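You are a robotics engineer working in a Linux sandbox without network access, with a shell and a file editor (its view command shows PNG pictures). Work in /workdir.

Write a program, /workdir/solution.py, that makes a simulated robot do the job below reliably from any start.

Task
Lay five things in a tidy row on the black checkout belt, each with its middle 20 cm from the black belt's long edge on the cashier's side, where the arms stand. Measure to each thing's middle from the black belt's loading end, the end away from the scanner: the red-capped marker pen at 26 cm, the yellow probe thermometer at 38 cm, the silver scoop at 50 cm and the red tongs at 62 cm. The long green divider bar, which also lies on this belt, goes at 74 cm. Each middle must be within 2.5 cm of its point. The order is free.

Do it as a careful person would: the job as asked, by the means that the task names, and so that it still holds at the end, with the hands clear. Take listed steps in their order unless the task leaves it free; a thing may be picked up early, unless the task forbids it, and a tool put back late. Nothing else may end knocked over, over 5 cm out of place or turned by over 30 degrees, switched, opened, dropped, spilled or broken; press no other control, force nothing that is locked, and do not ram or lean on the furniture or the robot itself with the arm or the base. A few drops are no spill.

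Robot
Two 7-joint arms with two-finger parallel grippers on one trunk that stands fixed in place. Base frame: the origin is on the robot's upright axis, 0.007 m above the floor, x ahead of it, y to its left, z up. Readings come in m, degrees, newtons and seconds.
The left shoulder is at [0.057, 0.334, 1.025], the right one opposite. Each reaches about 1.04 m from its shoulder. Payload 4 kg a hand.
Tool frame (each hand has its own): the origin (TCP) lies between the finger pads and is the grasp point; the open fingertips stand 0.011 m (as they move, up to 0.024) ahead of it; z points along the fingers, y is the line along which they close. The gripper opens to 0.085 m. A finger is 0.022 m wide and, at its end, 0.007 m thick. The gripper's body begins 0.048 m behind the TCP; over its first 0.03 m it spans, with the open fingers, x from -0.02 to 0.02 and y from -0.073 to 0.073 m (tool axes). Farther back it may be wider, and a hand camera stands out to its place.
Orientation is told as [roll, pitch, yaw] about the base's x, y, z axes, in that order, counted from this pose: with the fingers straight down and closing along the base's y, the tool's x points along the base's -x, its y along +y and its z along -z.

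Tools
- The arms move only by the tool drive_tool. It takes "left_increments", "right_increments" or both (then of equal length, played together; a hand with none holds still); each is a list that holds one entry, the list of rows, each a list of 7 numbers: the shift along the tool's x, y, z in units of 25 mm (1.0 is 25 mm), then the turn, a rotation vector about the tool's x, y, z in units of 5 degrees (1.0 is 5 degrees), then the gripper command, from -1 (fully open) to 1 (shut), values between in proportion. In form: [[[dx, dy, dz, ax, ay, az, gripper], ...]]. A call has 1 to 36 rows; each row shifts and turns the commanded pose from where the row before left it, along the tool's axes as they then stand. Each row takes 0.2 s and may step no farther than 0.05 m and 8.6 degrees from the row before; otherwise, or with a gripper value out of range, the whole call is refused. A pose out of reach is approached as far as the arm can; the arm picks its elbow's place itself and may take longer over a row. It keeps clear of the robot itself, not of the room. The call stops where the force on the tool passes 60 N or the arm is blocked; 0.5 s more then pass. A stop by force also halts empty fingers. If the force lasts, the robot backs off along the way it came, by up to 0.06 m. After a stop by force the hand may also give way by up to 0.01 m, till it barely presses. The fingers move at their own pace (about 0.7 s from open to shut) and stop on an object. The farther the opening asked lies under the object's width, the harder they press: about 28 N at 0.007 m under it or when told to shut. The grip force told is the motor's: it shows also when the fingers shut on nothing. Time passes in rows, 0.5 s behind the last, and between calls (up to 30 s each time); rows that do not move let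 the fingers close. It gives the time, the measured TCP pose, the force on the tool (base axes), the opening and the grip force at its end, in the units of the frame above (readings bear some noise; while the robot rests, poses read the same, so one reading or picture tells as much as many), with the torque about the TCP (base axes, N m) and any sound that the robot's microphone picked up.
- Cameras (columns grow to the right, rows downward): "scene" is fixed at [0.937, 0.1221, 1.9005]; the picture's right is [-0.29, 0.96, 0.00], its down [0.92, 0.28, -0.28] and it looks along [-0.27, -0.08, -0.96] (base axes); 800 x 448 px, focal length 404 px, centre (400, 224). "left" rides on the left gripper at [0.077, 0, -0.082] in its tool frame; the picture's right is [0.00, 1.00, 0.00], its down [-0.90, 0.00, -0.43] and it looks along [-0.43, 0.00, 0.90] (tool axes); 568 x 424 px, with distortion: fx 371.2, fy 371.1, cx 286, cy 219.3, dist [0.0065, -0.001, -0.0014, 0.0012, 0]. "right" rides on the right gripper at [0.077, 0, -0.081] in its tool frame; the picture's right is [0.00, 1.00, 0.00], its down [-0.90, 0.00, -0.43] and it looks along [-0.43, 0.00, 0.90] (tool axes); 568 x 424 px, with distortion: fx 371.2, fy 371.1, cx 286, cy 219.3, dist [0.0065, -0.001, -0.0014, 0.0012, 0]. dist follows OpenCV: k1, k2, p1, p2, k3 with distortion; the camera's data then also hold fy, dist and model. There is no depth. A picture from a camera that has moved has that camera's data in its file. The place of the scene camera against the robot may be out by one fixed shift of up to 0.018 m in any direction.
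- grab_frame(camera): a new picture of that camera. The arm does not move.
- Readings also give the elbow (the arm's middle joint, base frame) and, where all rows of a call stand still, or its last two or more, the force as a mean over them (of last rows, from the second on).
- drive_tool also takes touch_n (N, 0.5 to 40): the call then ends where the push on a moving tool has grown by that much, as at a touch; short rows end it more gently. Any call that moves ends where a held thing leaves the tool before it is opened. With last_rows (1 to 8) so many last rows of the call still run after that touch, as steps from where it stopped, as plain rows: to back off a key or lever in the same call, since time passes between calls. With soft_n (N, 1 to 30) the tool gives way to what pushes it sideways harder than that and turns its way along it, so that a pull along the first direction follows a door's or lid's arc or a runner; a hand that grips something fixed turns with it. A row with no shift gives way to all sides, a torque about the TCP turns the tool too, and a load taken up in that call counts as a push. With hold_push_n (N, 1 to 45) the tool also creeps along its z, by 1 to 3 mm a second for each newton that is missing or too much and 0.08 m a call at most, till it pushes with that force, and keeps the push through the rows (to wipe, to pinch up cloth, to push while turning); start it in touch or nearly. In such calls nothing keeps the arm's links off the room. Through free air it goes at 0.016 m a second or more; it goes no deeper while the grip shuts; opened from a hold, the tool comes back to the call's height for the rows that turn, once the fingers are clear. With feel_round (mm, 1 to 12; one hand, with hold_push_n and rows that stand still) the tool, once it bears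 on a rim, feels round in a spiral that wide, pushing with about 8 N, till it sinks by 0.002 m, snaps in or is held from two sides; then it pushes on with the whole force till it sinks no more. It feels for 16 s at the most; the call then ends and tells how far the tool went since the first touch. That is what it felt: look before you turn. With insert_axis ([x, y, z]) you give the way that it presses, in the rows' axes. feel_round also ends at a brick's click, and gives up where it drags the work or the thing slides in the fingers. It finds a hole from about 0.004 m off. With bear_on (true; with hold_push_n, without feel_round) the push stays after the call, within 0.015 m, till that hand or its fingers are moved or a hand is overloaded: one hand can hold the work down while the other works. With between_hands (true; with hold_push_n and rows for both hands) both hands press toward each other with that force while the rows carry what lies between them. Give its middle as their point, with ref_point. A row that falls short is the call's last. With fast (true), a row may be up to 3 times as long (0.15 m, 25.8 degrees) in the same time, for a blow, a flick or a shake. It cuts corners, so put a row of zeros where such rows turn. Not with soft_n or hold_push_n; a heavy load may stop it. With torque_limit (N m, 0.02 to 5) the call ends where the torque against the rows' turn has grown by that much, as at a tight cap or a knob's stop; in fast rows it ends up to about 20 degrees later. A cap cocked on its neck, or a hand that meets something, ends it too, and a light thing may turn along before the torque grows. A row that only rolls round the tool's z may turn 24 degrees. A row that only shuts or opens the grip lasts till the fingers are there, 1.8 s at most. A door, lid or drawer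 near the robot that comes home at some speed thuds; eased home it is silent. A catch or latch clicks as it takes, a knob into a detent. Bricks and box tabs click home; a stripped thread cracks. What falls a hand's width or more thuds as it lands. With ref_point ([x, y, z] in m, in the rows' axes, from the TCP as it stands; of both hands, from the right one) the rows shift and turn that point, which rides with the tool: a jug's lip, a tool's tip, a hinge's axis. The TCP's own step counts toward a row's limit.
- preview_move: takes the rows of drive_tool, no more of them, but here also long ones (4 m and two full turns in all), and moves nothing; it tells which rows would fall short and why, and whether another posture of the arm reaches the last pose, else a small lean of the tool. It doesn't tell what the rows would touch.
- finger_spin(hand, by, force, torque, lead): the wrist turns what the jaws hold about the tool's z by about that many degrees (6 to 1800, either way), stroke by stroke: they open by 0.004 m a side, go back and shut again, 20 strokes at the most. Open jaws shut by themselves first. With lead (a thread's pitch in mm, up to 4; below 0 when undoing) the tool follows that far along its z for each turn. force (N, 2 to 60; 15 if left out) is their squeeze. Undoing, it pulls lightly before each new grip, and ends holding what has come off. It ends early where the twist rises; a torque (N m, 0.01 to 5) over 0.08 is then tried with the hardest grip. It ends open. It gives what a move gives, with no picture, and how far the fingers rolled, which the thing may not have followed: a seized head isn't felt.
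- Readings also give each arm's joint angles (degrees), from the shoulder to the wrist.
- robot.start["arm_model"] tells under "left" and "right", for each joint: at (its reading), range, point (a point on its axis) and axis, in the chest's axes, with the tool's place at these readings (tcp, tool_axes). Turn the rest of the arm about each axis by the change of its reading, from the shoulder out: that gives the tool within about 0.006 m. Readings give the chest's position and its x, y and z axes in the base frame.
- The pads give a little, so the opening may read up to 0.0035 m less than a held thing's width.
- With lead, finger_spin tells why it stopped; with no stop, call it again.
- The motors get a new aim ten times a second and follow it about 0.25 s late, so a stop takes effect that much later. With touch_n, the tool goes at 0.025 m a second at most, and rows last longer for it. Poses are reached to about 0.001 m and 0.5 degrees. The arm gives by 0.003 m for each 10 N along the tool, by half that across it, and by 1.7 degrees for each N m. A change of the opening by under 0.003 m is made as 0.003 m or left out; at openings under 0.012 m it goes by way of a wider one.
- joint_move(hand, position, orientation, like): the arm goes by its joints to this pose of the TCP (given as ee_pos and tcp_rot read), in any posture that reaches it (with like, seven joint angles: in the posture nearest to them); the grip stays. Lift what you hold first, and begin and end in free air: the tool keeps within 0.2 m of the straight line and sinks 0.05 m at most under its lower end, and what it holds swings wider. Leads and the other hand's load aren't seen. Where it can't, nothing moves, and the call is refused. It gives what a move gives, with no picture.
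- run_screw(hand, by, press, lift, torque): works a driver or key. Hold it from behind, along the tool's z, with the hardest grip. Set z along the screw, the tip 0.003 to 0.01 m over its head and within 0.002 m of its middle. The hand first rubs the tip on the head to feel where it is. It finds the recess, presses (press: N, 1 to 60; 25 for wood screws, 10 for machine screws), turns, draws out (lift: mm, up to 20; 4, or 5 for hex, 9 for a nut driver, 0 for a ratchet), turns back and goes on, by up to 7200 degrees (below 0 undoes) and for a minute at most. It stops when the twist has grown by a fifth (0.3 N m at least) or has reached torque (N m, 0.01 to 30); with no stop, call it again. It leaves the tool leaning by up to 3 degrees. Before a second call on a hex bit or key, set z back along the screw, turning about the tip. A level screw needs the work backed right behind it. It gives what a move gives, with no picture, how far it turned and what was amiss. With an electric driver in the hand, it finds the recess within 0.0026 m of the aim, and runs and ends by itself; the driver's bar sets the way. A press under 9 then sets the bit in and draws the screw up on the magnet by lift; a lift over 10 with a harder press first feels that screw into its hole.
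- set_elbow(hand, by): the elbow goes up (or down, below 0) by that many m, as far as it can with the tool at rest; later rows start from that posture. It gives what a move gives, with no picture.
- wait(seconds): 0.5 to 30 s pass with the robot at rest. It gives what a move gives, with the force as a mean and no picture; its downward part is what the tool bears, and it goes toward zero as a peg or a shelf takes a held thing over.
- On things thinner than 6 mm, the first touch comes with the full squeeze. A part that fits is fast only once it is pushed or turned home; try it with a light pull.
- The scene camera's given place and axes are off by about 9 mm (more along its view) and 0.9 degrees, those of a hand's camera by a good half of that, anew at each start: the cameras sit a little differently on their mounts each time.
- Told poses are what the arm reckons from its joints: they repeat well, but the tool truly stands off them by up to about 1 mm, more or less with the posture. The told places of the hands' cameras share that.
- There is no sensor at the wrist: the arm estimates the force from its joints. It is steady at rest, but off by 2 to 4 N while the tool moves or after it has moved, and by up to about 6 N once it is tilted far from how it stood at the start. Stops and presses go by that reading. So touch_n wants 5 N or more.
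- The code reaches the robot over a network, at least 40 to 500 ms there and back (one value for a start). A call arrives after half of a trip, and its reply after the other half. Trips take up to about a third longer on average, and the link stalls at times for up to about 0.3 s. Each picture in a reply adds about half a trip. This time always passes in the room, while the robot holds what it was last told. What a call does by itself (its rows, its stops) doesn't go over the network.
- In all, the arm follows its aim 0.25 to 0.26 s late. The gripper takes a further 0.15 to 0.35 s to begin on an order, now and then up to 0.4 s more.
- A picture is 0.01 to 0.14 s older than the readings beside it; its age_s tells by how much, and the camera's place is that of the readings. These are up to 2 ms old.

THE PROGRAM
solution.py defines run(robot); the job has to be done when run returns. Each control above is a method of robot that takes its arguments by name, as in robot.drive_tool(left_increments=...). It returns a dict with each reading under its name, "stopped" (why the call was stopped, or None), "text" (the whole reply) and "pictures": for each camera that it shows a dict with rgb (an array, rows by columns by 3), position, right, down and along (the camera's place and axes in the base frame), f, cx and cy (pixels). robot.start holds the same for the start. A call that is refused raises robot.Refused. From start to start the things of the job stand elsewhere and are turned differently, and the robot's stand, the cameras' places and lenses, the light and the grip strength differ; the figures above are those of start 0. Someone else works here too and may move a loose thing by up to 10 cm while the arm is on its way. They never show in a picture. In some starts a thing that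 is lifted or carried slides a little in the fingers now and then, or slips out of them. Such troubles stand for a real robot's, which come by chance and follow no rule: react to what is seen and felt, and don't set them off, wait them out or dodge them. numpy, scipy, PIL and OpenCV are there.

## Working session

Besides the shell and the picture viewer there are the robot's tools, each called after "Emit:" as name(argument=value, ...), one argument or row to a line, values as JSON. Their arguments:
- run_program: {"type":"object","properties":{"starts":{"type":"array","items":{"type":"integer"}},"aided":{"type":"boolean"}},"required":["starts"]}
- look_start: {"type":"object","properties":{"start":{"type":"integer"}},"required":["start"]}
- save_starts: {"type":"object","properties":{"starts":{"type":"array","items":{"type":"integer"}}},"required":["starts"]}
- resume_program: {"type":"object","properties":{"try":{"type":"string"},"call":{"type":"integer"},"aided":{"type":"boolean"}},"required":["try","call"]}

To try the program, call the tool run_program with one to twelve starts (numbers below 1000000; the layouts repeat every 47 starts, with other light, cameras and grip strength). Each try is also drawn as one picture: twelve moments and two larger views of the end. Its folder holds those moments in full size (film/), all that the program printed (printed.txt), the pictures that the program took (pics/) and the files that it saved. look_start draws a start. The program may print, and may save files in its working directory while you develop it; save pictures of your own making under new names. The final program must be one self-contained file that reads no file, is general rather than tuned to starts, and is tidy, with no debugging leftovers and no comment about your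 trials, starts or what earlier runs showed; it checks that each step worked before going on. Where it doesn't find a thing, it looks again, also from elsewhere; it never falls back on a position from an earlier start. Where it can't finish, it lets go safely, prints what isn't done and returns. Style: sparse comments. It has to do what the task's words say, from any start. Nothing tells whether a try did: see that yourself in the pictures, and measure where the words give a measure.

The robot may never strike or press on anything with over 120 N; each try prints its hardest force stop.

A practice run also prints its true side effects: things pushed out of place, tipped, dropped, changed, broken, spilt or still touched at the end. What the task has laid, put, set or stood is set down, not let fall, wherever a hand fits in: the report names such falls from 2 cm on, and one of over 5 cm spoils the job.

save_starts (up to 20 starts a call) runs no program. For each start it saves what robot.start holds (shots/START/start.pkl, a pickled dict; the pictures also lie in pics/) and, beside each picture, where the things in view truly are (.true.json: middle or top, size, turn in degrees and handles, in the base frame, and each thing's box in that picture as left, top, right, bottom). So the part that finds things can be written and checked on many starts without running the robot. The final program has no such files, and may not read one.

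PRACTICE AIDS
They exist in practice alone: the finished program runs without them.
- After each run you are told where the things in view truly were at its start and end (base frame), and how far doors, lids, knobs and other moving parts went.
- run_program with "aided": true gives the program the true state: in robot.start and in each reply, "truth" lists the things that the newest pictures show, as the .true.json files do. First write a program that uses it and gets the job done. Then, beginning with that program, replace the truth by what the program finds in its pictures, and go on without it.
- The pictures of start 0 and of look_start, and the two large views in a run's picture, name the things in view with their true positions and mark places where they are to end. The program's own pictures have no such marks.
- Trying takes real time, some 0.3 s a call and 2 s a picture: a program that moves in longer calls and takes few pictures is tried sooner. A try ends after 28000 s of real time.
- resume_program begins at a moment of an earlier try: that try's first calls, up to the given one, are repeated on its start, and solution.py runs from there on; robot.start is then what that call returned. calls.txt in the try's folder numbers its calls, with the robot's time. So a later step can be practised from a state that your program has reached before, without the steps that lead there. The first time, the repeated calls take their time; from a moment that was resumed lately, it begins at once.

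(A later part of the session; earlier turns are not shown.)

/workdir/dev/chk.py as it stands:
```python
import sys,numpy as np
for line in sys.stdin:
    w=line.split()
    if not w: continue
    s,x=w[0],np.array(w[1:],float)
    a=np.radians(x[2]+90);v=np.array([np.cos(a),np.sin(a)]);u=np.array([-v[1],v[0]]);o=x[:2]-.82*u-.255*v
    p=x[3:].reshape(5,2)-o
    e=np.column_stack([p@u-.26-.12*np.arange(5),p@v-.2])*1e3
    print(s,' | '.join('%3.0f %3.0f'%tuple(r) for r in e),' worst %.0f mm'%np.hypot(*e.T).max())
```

Emit:
run_program(
  starts=[47031,47032,47033,47036,47037,47039,47040,47041,47042,47043,47045,47046],
)

```text
start 47031: the program ran to its end; ended at 214 s after 105 calls; force stops 0; side effects: none; picture: runs/018_start47031/film.png
truly, at the start (base frame, m): marker pen middle [0.662, -0.01, 0.901], turned -3.0 degrees; lane six belt top [0.849, 0.238, 0.892], turned -93.0 degrees; probe thermometer middle [0.87, 0.09, 0.902], turned -3.0 degrees; flour scoop middle [0.95, 0.184, 0.912], turned -3.0 degrees; tongs middle [0.908, 0.309, 0.907], turned 177.0 degrees; divider bar middle [0.834, 0.406, 0.909], turned -3.0 degrees; thermometer key middle [0.783, 0.094, 0.916], slid to -0.0 (shut 0.0, open 0.004)
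truly, at the end (base frame, m): marker pen middle [0.765, -0.32, 0.901], turned -3.0 degrees; lane six belt top [0.849, 0.238, 0.892], turned -93.0 degrees; probe thermometer middle [0.77, -0.198, 0.902], turned -2.0 degrees; flour scoop middle [0.777, -0.079, 0.912], turned -1.0 degrees; tongs middle [0.779, 0.035, 0.907], turned 177.0 degrees; divider bar middle [0.787, 0.161, 0.909], turned -3.0 degrees; thermometer key middle [0.683, -0.194, 0.916], slid to -0.0 (shut 0.0, open 0.004)
truly, parts that move: thermometer key slides from 0 (shut) to 4 (open) mm: -0 at the start, -0 to -0 on the way, -0 at the end
Done: marker pen 4 mm from its point.
Done: probe thermometer 1 mm from its point.
Done: scoop 2 mm from its point.
Done: tongs 7 mm from its point.
Done: divider bar 3 mm from its point.

start 47032: the program ran to its end; ended at 249 s after 105 calls; force stops 0; side effects: none; picture: runs/018_start47032/film.png
truly, at the start (base frame, m): marker pen middle [0.824, -0.148, 0.901], turned -7.0 degrees; lane six belt top [0.839, 0.172, 0.892], turned -97.0 degrees; probe thermometer middle [0.904, -0.001, 0.902], turned -7.0 degrees; flour scoop middle [0.849, 0.113, 0.913], turned -7.0 degrees; tongs middle [0.936, 0.201, 0.907], turned 173.0 degrees; divider bar middle [0.808, 0.336, 0.909], turned -7.0 degrees
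truly, at the end (base frame, m): marker pen middle [0.719, -0.379, 0.901], turned -7.0 degrees; lane six belt top [0.839, 0.172, 0.892], turned -97.0 degrees; probe thermometer middle [0.735, -0.258, 0.902], turned -7.0 degrees; flour scoop middle [0.746, -0.14, 0.913], turned -6.0 degrees; tongs middle [0.756, -0.026, 0.907], turned 173.0 degrees; divider bar middle [0.773, 0.099, 0.909], turned -7.0 degrees; thermometer key middle [0.648, -0.248, 0.916], slid to -0.0 (shut 0.0, open 0.004)
truly, parts that move: thermometer key slides from 0 (shut) to 4 (open) mm: -0 at the start, -0 to -0 on the way, -0 at the end
Done: marker pen 3 mm from its point.
Done: probe thermometer 3 mm from its point.
Done: scoop 3 mm from its point.
Done: tongs 5 mm from its point.
Done: divider bar 3 mm from its point.

start 47033: the program ran to its end; ended at 214 s after 104 calls; force stops 0; side effects: none; picture: runs/018_start47033/film.png
truly, at the start (base frame, m): marker pen middle [0.738, 0.059, 0.894], turned 5.0 degrees; lane six belt top [0.774, 0.314, 0.885], turned -85.0 degrees; probe thermometer middle [0.715, 0.199, 0.895], turned 5.0 degrees; flour scoop middle [0.718, 0.285, 0.906], turned 5.0 degrees; tongs middle [0.662, 0.405, 0.9], turned -175.0 degrees; divider bar middle [0.827, 0.497, 0.902], turned 5.0 degrees; thermometer key middle [0.629, 0.191, 0.909], slid to -0.0 (shut 0.0, open 0.004)
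truly, at the end (base frame, m): marker pen middle [0.768, -0.249, 0.894], turned 5.0 degrees; lane six belt top [0.774, 0.314, 0.885], turned -85.0 degrees; probe thermometer middle [0.757, -0.127, 0.895], turned 5.0 degrees; flour scoop middle [0.75, -0.007, 0.906], turned 6.0 degrees; tongs middle [0.735, 0.106, 0.9], turned -175.0 degrees; divider bar middle [0.729, 0.232, 0.902], turned 6.0 degrees
truly, parts that move: thermometer key slides from 0 (shut) to 4 (open) mm: -0 at the start, -0 to -0 on the way, -0 at the end
Done: marker pen 2 mm from its point.
Done: probe thermometer 2 mm from its point.
Done: scoop 3 mm from its point.
Done: tongs 3 mm from its point.
Done: divider bar 3 mm from its point.

start 47036: the program ran to its end; ended at 259 s after 110 calls; force stops 0; side effects: none; picture: runs/018_start47036/film.png
truly, at the start (base frame, m): marker pen middle [0.721, -0.162, 0.896], turned 2.0 degrees; lane six belt top [0.817, 0.292, 0.887], turned -88.0 degrees; probe thermometer middle [0.792, -0.01, 0.897], turned 2.0 degrees; flour scoop middle [0.803, 0.099, 0.908], turned 2.0 degrees; tongs middle [0.709, 0.236, 0.902], turned -178.0 degrees; divider bar middle [0.786, 0.445, 0.904], turned 2.0 degrees; thermometer key middle [0.705, -0.013, 0.911], slid to -0.0 (shut 0.0, open 0.004)
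truly, at the end (base frame, m): marker pen middle [0.784, -0.27, 0.896], turned 2.0 degrees; lane six belt top [0.817, 0.292, 0.887], turned -88.0 degrees; probe thermometer middle [0.78, -0.149, 0.897], turned 2.0 degrees; flour scoop middle [0.774, -0.03, 0.908], turned 3.0 degrees; tongs middle [0.766, 0.084, 0.902], turned -178.0 degrees; divider bar middle [0.763, 0.21, 0.904], turned 2.0 degrees
truly, parts that move: thermometer key slides from 0 (shut) to 4 (open) mm: -0 at the start, -0 to -0 on the way, -0 at the end
Done: marker pen 2 mm from its point.
Done: probe thermometer 1 mm from its point.
Done: scoop 1 mm from its point.
Done: tongs 4 mm from its point.
Done: divider bar 2 mm from its point.

start 47037: the program ran to its end; ended at 256 s after 117 calls; force stops 0; side effects: none; picture: runs/018_start47037/film.png
truly, at the start (base frame, m): marker pen middle [0.702, -0.263, 0.903], turned 1.0 degrees; lane six belt top [0.842, 0.253, 0.894], turned -89.0 degrees; probe thermometer middle [0.746, -0.148, 0.904], turned 1.0 degrees; flour scoop middle [0.796, 0.039, 0.915], turned 1.0 degrees; tongs middle [0.729, 0.165, 0.909], turned -179.0 degrees; divider bar middle [0.905, 0.364, 0.911], turned 1.0 degrees
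truly, at the end (base frame, m): marker pen middle [0.801, -0.311, 0.903], turned 1.0 degrees; lane six belt top [0.842, 0.253, 0.894], turned -89.0 degrees; probe thermometer middle [0.799, -0.19, 0.904], turned 1.0 degrees; flour scoop middle [0.797, -0.07, 0.915], turned 1.0 degrees; tongs middle [0.786, 0.042, 0.909], turned -178.0 degrees; divider bar middle [0.789, 0.169, 0.911], turned 1.0 degrees; thermometer key middle [0.712, -0.191, 0.918], slid to -0.0 (shut 0.0, open 0.004)
truly, parts that move: thermometer key slides from 0 (shut) to 4 (open) mm: -0 at the start, -0 to -0 on the way, -0 at the end
Trying again: the scoop slipped from the fingers.
Done: marker pen 3 mm from its point.
Done: probe thermometer 2 mm from its point.
Done: scoop 5 mm from its point.
Done: tongs 4 mm from its point.
Done: divider bar 3 mm from its point.

start 47039: the program ran to its end; ended at 233 s after 108 calls; force stops 0; side effects: none; picture: runs/018_start47039/film.png
truly, at the start (base frame, m): marker pen middle [0.939, -0.095, 0.893], turned -7.0 degrees; lane six belt top [0.831, 0.067, 0.884], turned -97.0 degrees; probe thermometer middle [0.79, -0.025, 0.894], turned -7.0 degrees; flour scoop middle [0.809, 0.044, 0.905], turned -7.0 degrees; tongs middle [0.952, 0.19, 0.899], turned 173.0 degrees; divider bar middle [0.811, 0.527, 0.901], turned -7.0 degrees; thermometer key middle [0.704, -0.014, 0.908], slid to -0.0 (shut 0.0, open 0.004)
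truly, at the end (base frame, m): marker pen middle [0.711, -0.483, 0.893], turned -7.0 degrees; lane six belt top [0.831, 0.067, 0.884], turned -97.0 degrees; probe thermometer middle [0.725, -0.363, 0.894], turned -7.0 degrees; flour scoop middle [0.739, -0.245, 0.905], turned -6.0 degrees; tongs middle [0.75, -0.134, 0.899], turned 173.0 degrees; divider bar middle [0.768, -0.006, 0.901], turned -7.0 degrees; thermometer key middle [0.638, -0.353, 0.908], slid to -0.0 (shut 0.0, open 0.004)
truly, parts that move: thermometer key slides from 0 (shut) to 4 (open) mm: -0 at the start, -0 to -0 on the way, -0 at the end
Done: marker pen 2 mm from its point.
Done: probe thermometer 2 mm from its point.
Done: scoop 1 mm from its point.
Done: tongs 3 mm from its point.
Done: divider bar 4 mm from its point.

start 47040: the program ran to its end; ended at 218 s after 106 calls; force stops 0; side effects: none; picture: runs/018_start47040/film.png
truly, at the start (base frame, m): marker pen middle [0.706, -0.072, 0.901], turned 7.0 degrees; lane six belt top [0.758, 0.331, 0.892], turned -83.0 degrees; probe thermometer middle [0.642, 0.044, 0.902], turned 7.0 degrees; flour scoop middle [0.648, 0.153, 0.913], turned 7.0 degrees; tongs middle [0.657, 0.248, 0.907], turned -173.0 degrees; divider bar middle [0.685, 0.689, 0.909], turned 7.0 degrees; thermometer key middle [0.556, 0.034, 0.916], slid to -0.0 (shut 0.0, open 0.004)
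truly, at the end (base frame, m): marker pen middle [0.77, -0.233, 0.901], turned 7.0 degrees; lane six belt top [0.758, 0.331, 0.892], turned -83.0 degrees; probe thermometer middle [0.757, -0.114, 0.902], turned 7.0 degrees; flour scoop middle [0.741, 0.006, 0.913], turned 7.0 degrees; tongs middle [0.724, 0.117, 0.907], turned -174.0 degrees; divider bar middle [0.712, 0.244, 0.909], turned 7.0 degrees
truly, parts that move: thermometer key slides from 0 (shut) to 4 (open) mm: -0 at the start, -0 to -0 on the way, -0 at the end
Done: marker pen 2 mm from its point.
Done: probe thermometer 3 mm from its point.
Done: scoop 4 mm from its point.
Done: tongs 8 mm from its point.
Done: divider bar 2 mm from its point.

start 47041: the program ran to its end; ended at 201 s after 104 calls; force stops 0; side effects: none; picture: runs/018_start47041/film.png
truly, at the start (base frame, m): marker pen middle [0.74, -0.268, 0.889], turned -4.0 degrees; lane six belt top [0.839, 0.185, 0.88], turned -94.0 degrees; probe thermometer middle [0.842, -0.09, 0.89], turned -4.0 degrees; flour scoop middle [0.97, -0.018, 0.901], turned -4.0 degrees; tongs middle [0.828, 0.143, 0.895], turned 176.0 degrees; divider bar middle [0.879, 0.473, 0.897], turned -4.0 degrees
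truly, at the end (base frame, m): marker pen middle [0.749, -0.371, 0.889], turned -3.0 degrees; lane six belt top [0.839, 0.185, 0.88], turned -94.0 degrees; probe thermometer middle [0.754, -0.249, 0.89], turned -5.0 degrees; flour scoop middle [0.767, -0.131, 0.901], turned -4.0 degrees; tongs middle [0.768, -0.017, 0.895], turned 176.0 degrees; divider bar middle [0.78, 0.11, 0.897], turned -4.0 degrees; thermometer key middle [0.667, -0.242, 0.904], slid to -0.0 (shut 0.0, open 0.004)
truly, parts that move: thermometer key slides from 0 (shut) to 4 (open) mm: -0 at the start, -0 to -0 on the way, -0 at the end
Done: marker pen 4 mm from its point.
Done: probe thermometer 1 mm from its point.
Done: scoop 6 mm from its point.
Done: tongs 3 mm from its point.
Done: divider bar 4 mm from its point.

start 47042: the program ran to its end; ended at 254 s after 110 calls; force stops 0; side effects: none; picture: runs/018_start47042/film.png
truly, at the start (base frame, m): marker pen middle [0.809, -0.138, 0.892], turned 5.0 degrees; lane six belt top [0.792, 0.24, 0.883], turned -85.0 degrees; probe thermometer middle [0.764, -0.088, 0.893], turned 5.0 degrees; flour scoop middle [0.912, 0.023, 0.903], turned 5.0 degrees; tongs middle [0.79, 0.087, 0.898], turned -175.0 degrees; divider bar middle [0.741, 0.432, 0.9], turned 5.0 degrees; thermometer key middle [0.677, -0.096, 0.907], slid to -0.0 (shut 0.0, open 0.004)
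truly, at the end (base frame, m): marker pen middle [0.785, -0.323, 0.892], turned 5.0 degrees; lane six belt top [0.792, 0.24, 0.883], turned -85.0 degrees; probe thermometer middle [0.774, -0.203, 0.893], turned 5.0 degrees; flour scoop middle [0.767, -0.084, 0.903], turned 5.0 degrees; tongs middle [0.752, 0.028, 0.898], turned -176.0 degrees; divider bar middle [0.746, 0.156, 0.9], turned 5.0 degrees; thermometer key middle [0.687, -0.211, 0.907], slid to -0.0 (shut 0.0, open 0.004)
truly, parts that move: thermometer key slides from 0 (shut) to 4 (open) mm: -0 at the start, -0 to -0 on the way, -0 at the end
Done: marker pen 2 mm from its point.
Done: probe thermometer 0 mm from its point.
Done: scoop 4 mm from its point.
Done: tongs 0 mm from its point.
Done: divider bar 1 mm from its point.

start 47043: the program ran to its end; ended at 271 s after 119 calls; force stops 0; side effects: none; picture: runs/018_start47043/film.png
truly, at the start (base frame, m): marker pen middle [0.94, -0.204, 0.888], turned -3.0 degrees; lane six belt top [0.854, 0.241, 0.879], turned -93.0 degrees; probe thermometer middle [0.976, -0.086, 0.889], turned -3.0 degrees; flour scoop middle [0.728, 0.012, 0.9], turned -3.0 degrees; tongs middle [0.815, 0.109, 0.894], turned 177.0 degrees; divider bar middle [0.84, 0.45, 0.896], turned -3.0 degrees
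truly, at the end (base frame, m): marker pen middle [0.772, -0.318, 0.887], turned -3.0 degrees; lane six belt top [0.854, 0.241, 0.879], turned -93.0 degrees; probe thermometer middle [0.779, -0.198, 0.889], turned -3.0 degrees; flour scoop middle [0.784, -0.078, 0.9], turned -3.0 degrees; tongs middle [0.786, 0.033, 0.894], turned 176.0 degrees; divider bar middle [0.794, 0.162, 0.896], turned -3.0 degrees; thermometer key middle [0.692, -0.193, 0.903], slid to -0.0 (shut 0.0, open 0.004)
truly, parts that move: thermometer key slides from 0 (shut) to 4 (open) mm: -0 at the start, -0 to -0 on the way, -0 at the end
Done: marker pen 4 mm from its point.
Done: probe thermometer 4 mm from its point.
Done: scoop 2 mm from its point.
Done: tongs 7 mm from its point.
Done: divider bar 2 mm from its point.

start 47045: the program ran to its end; ended at 277 s after 117 calls; force stops 0; side effects: none; picture: runs/018_start47045/film.png
truly, at the start (base frame, m): marker pen middle [0.691, 0.027, 0.902], turned 4.0 degrees; lane six belt top [0.779, 0.325, 0.893], turned -86.0 degrees; probe thermometer middle [0.681, 0.093, 0.903], turned 4.0 degrees; flour scoop middle [0.671, 0.207, 0.913], turned 4.0 degrees; tongs middle [0.68, 0.36, 0.908], turned -176.0 degrees; divider bar middle [0.713, 0.544, 0.91], turned 4.0 degrees; thermometer key middle [0.594, 0.087, 0.917], slid to -0.0 (shut 0.0, open 0.004)
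truly, at the end (base frame, m): marker pen middle [0.762, -0.232, 0.903], turned 4.0 degrees; lane six belt top [0.779, 0.325, 0.893], turned -86.0 degrees; probe thermometer middle [0.755, -0.117, 0.903], turned 5.0 degrees; flour scoop middle [0.747, 0.0, 0.914], turned 4.0 degrees; tongs middle [0.734, 0.114, 0.908], turned -178.0 degrees; divider bar middle [0.728, 0.242, 0.91], turned 4.0 degrees
truly, parts that move: thermometer key slides from 0 (shut) to 4 (open) mm: -0 at the start, -0 to -0 on the way, -0 at the end
Trying again: the scoop slipped from the fingers.
Done: marker pen 7 mm from its point.
Done: probe thermometer 2 mm from its point.
Done: scoop 1 mm from its point.
Done: tongs 4 mm from its point.
Done: divider bar 2 mm from its point.

start 47046: the program ran to its end; ended at 201 s after 104 calls; force stops 0; side effects: none; picture: runs/018_start47046/film.png
truly, at the start (base frame, m): marker pen middle [0.676, -0.175, 0.893], turned -1.0 degrees; lane six belt top [0.81, 0.223, 0.884], turned -91.0 degrees; probe thermometer middle [0.815, -0.061, 0.894], turned -1.0 degrees; flour scoop middle [0.892, 0.103, 0.904], turned -1.0 degrees; tongs middle [0.81, 0.23, 0.899], turned 179.0 degrees; divider bar middle [0.872, 0.301, 0.901], turned -1.0 degrees
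truly, at the end (base frame, m): marker pen middle [0.746, -0.337, 0.893], turned 0.0 degrees; lane six belt top [0.81, 0.223, 0.884], turned -91.0 degrees; probe thermometer middle [0.747, -0.216, 0.894], turned 0.0 degrees; flour scoop middle [0.752, -0.096, 0.904], turned 0.0 degrees; tongs middle [0.749, 0.023, 0.899], turned 173.0 degrees; divider bar middle [0.755, 0.144, 0.901], turned -1.0 degrees; thermometer key middle [0.66, -0.215, 0.908], slid to -0.0 (shut 0.0, open 0.004)
truly, parts that move: thermometer key slides from 0 (shut) to 4 (open) mm: -0 at the start, -0 to -0 on the way, -0 at the end
Done: marker pen 2 mm from its point.
Done: probe thermometer 2 mm from its point.
Done: scoop 3 mm from its point.
Done: tongs 7 mm from its point.
Done: divider bar 0 mm from its point.
```

```bash
cd /workdir && python3 dev/chk.py <<'E'
9417 .829 .32 -88 .794 -.241 .79 -.119 .787 -.001 .779 .112 .777 .239
9418 .814 .203 -88 .775 -.36 .772 -.239 .77 -.119 .763 -.007 .762 .12
9421 .828 .245 -95 .719 -.309 .732 -.188 .743 -.069 .749 .044 .765 .171
9422 .839 .241 -92 .76 -.317 .765 -.195 .772 -.076 .773 .038 .782 .163
9423 .769 .324 -86 .756 -.238 .748 -.117 .739 .001 .725 .115 .72 .241
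9424 .817 .111 -85 .805 -.453 .797 -.332 .79 -.213 .775 -.102 .769 .027
9425 .861 .15 -96 .746 -.401 .762 -.281 .773 -.162 .78 -.049 .799 .077
9426 .828 .22 -93 .739 -.34 .747 -.216 .753 -.097 .758 .016 .77 .142
9427 .807 .267 -86 .788 -.295 .781 -.175 .772 -.055 .759 .061 .755 .184
9428 .84 .231 -95 .733 -.324 .745 -.204 .757 -.085 .761 .028 .777 .155
9429 .789 .242 -85 .784 -.319 .77 -.199 .76 -.078 .748 .035 .739 .161
9430 .827 .206 -94 .731 -.352 .74 -.231 .749 -.113 .753 .002 .768 .129
47031 .849 .238 -93 .765 -.32 .77 -.198 .777 -.079 .779 .035 .787 .161
47032 .839 .172 -97 .719 -.379 .735 -.258 .746 -.14 .756 -.026 .773 .099
47033 .774 .314 -85 .768 -.249 .757 -.127 .75 -.007 .735 .106 .729 .232
47036 .817 .292 -88 .784 -.27 .78 -.149 .774 -.03 .766 .084 .763 .21
47037 .842 .253 -89 .801 -.311 .799 -.19 .797 -.07 .786 .042 .789 .169
47039 .831 .067 -97 .711 -.483 .725 -.363 .739 -.245 .75 -.134 .768 -.006
47040 .758 .331 -83 .77 -.233 .757 -.114 .741 .006 .724 .117 .712 .244
47041 .839 .185 -94 .749 -.371 .754 -.249 .767 -.131 .768 -.017 .78 .11
47042 .792 .24 -85 .785 -.323 .774 -.203 .767 -.084 .752 .028 .746 .156
47043 .854 .241 -93 .772 -.318 .779 -.198 .784 -.078 .786 .033 .794 .162
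47045 .779 .325 -86 .762 -.232 .755 -.117 .747 0 .734 .114 .728 .242
47046 .81 .223 -91 .746 -.337 .747 -.216 .752 -.096 .749 .023 .755 .144
E
grep -h Trying runs/01[678]*/printed.txt | sort | uniq -c; echo tries with slips: $(grep -l slipped runs/01[678]*/printed.txt | wc -l); md5sum solution.py runs/01[678]*/solution.py | cut -c1-32 | sort | uniq -c
```

```text
9417   1   0 |   3   1 |   1   2 |  -6  -2 |   1   0  worst 7 mm
9418  -1  -4 |  -0  -2 |  -0  -0 |  -8  -3 |  -1   0  worst 9 mm
9421  -1  -5 |   0  -3 |  -0  -2 |  -7  -6 |   1  -1  worst 9 mm
9422  -0  -4 |   2  -4 |   1  -1 |  -5  -4 |   0   1  worst 6 mm
9423   0   3 |   2   3 |  -0   3 |  -5  -3 |   1   0  worst 6 mm
9424  -1  -6 |   0  -4 |  -0  -0 |  -9  -5 |   1  -0  worst 10 mm
9425  -0  -2 |   1   2 |   1   0 |  -6  -5 |   1   1  worst 8 mm
9426  -4  -5 |   0  -3 |  -0  -3 |  -7  -4 |  -1   1  worst 9 mm
9427   1  -3 |   1  -2 |   1  -2 |  -2  -7 |   1  -3  worst 8 mm
9428  -2  -3 |  -2  -2 |  -2  -0 |  -9  -6 |  -1  -1  worst 11 mm
9429   2   1 |   2  -2 |   4  -2 |  -3  -4 |   4  -2  worst 5 mm
9430  -3  -2 |  -2  -1 |  -4  -1 |  -9  -5 |  -1   2  worst 10 mm
47031  -2   0 |   0  -1 |  -0  -0 |  -6  -4 |  -0  -3  worst 8 mm
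47032  -2   3 |   1   4 |  -1   1 |  -7  -3 |  -0  -2  worst 7 mm
47033  -0  -0 |   2  -0 |   2   3 |  -4  -2 |   2   3  worst 4 mm
47036  -1   2 |   1   3 |  -0   1 |  -6  -3 |  -0  -2  worst 7 mm
47037  -3   4 |  -2   4 |  -2   4 | -10  -5 |  -3   1  worst 11 mm
47039  -1   3 |   0   2 |  -1   2 |  -9  -1 |  -0   1  worst 9 mm
47040  -1  -2 |  -2  -0 |  -1  -1 |  -8  -5 |  -1  -1  worst 10 mm
47041  -1   4 |   1   0 |  -0   5 |  -6  -2 |   1   1  worst 7 mm
47042  -0  -1 |   0  -2 |  -1   2 |  -8  -3 |   0   2  worst 8 mm
47043  -3   2 |  -2   3 |  -2   2 | -11  -2 |  -2  -1  worst 11 mm
47045   6  -1 |   1   0 |  -2   0 |  -7  -5 |   1  -2  worst 9 mm
47046  -1   1 |  -0  -0 |   0   3 |  -1  -3 |   0   1  worst 3 mm
      3 Trying again: the divider bar slipped from the fingers.
      2 Trying again: the fingers did not close on the marker pen.
      1 Trying again: the fingers were stopped on their way down to the marker pen.
      6 Trying again: the scoop slipped from the fingers.
tries with slips: 8
     37 f7cea0b8575c286a2b1518213fb5dad2
```

View /workdir/runs/018_start47045/film.png

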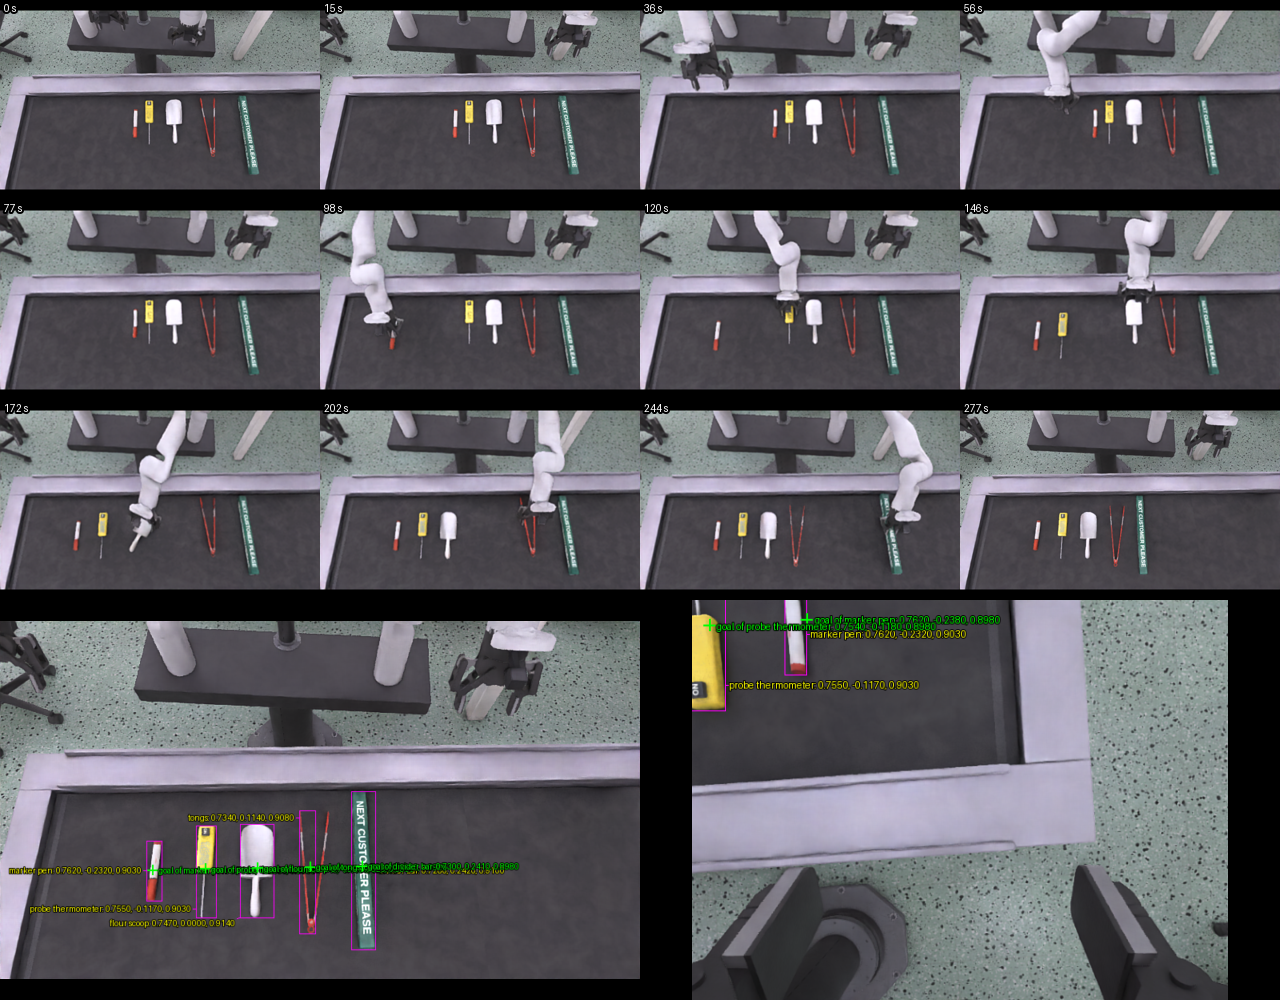

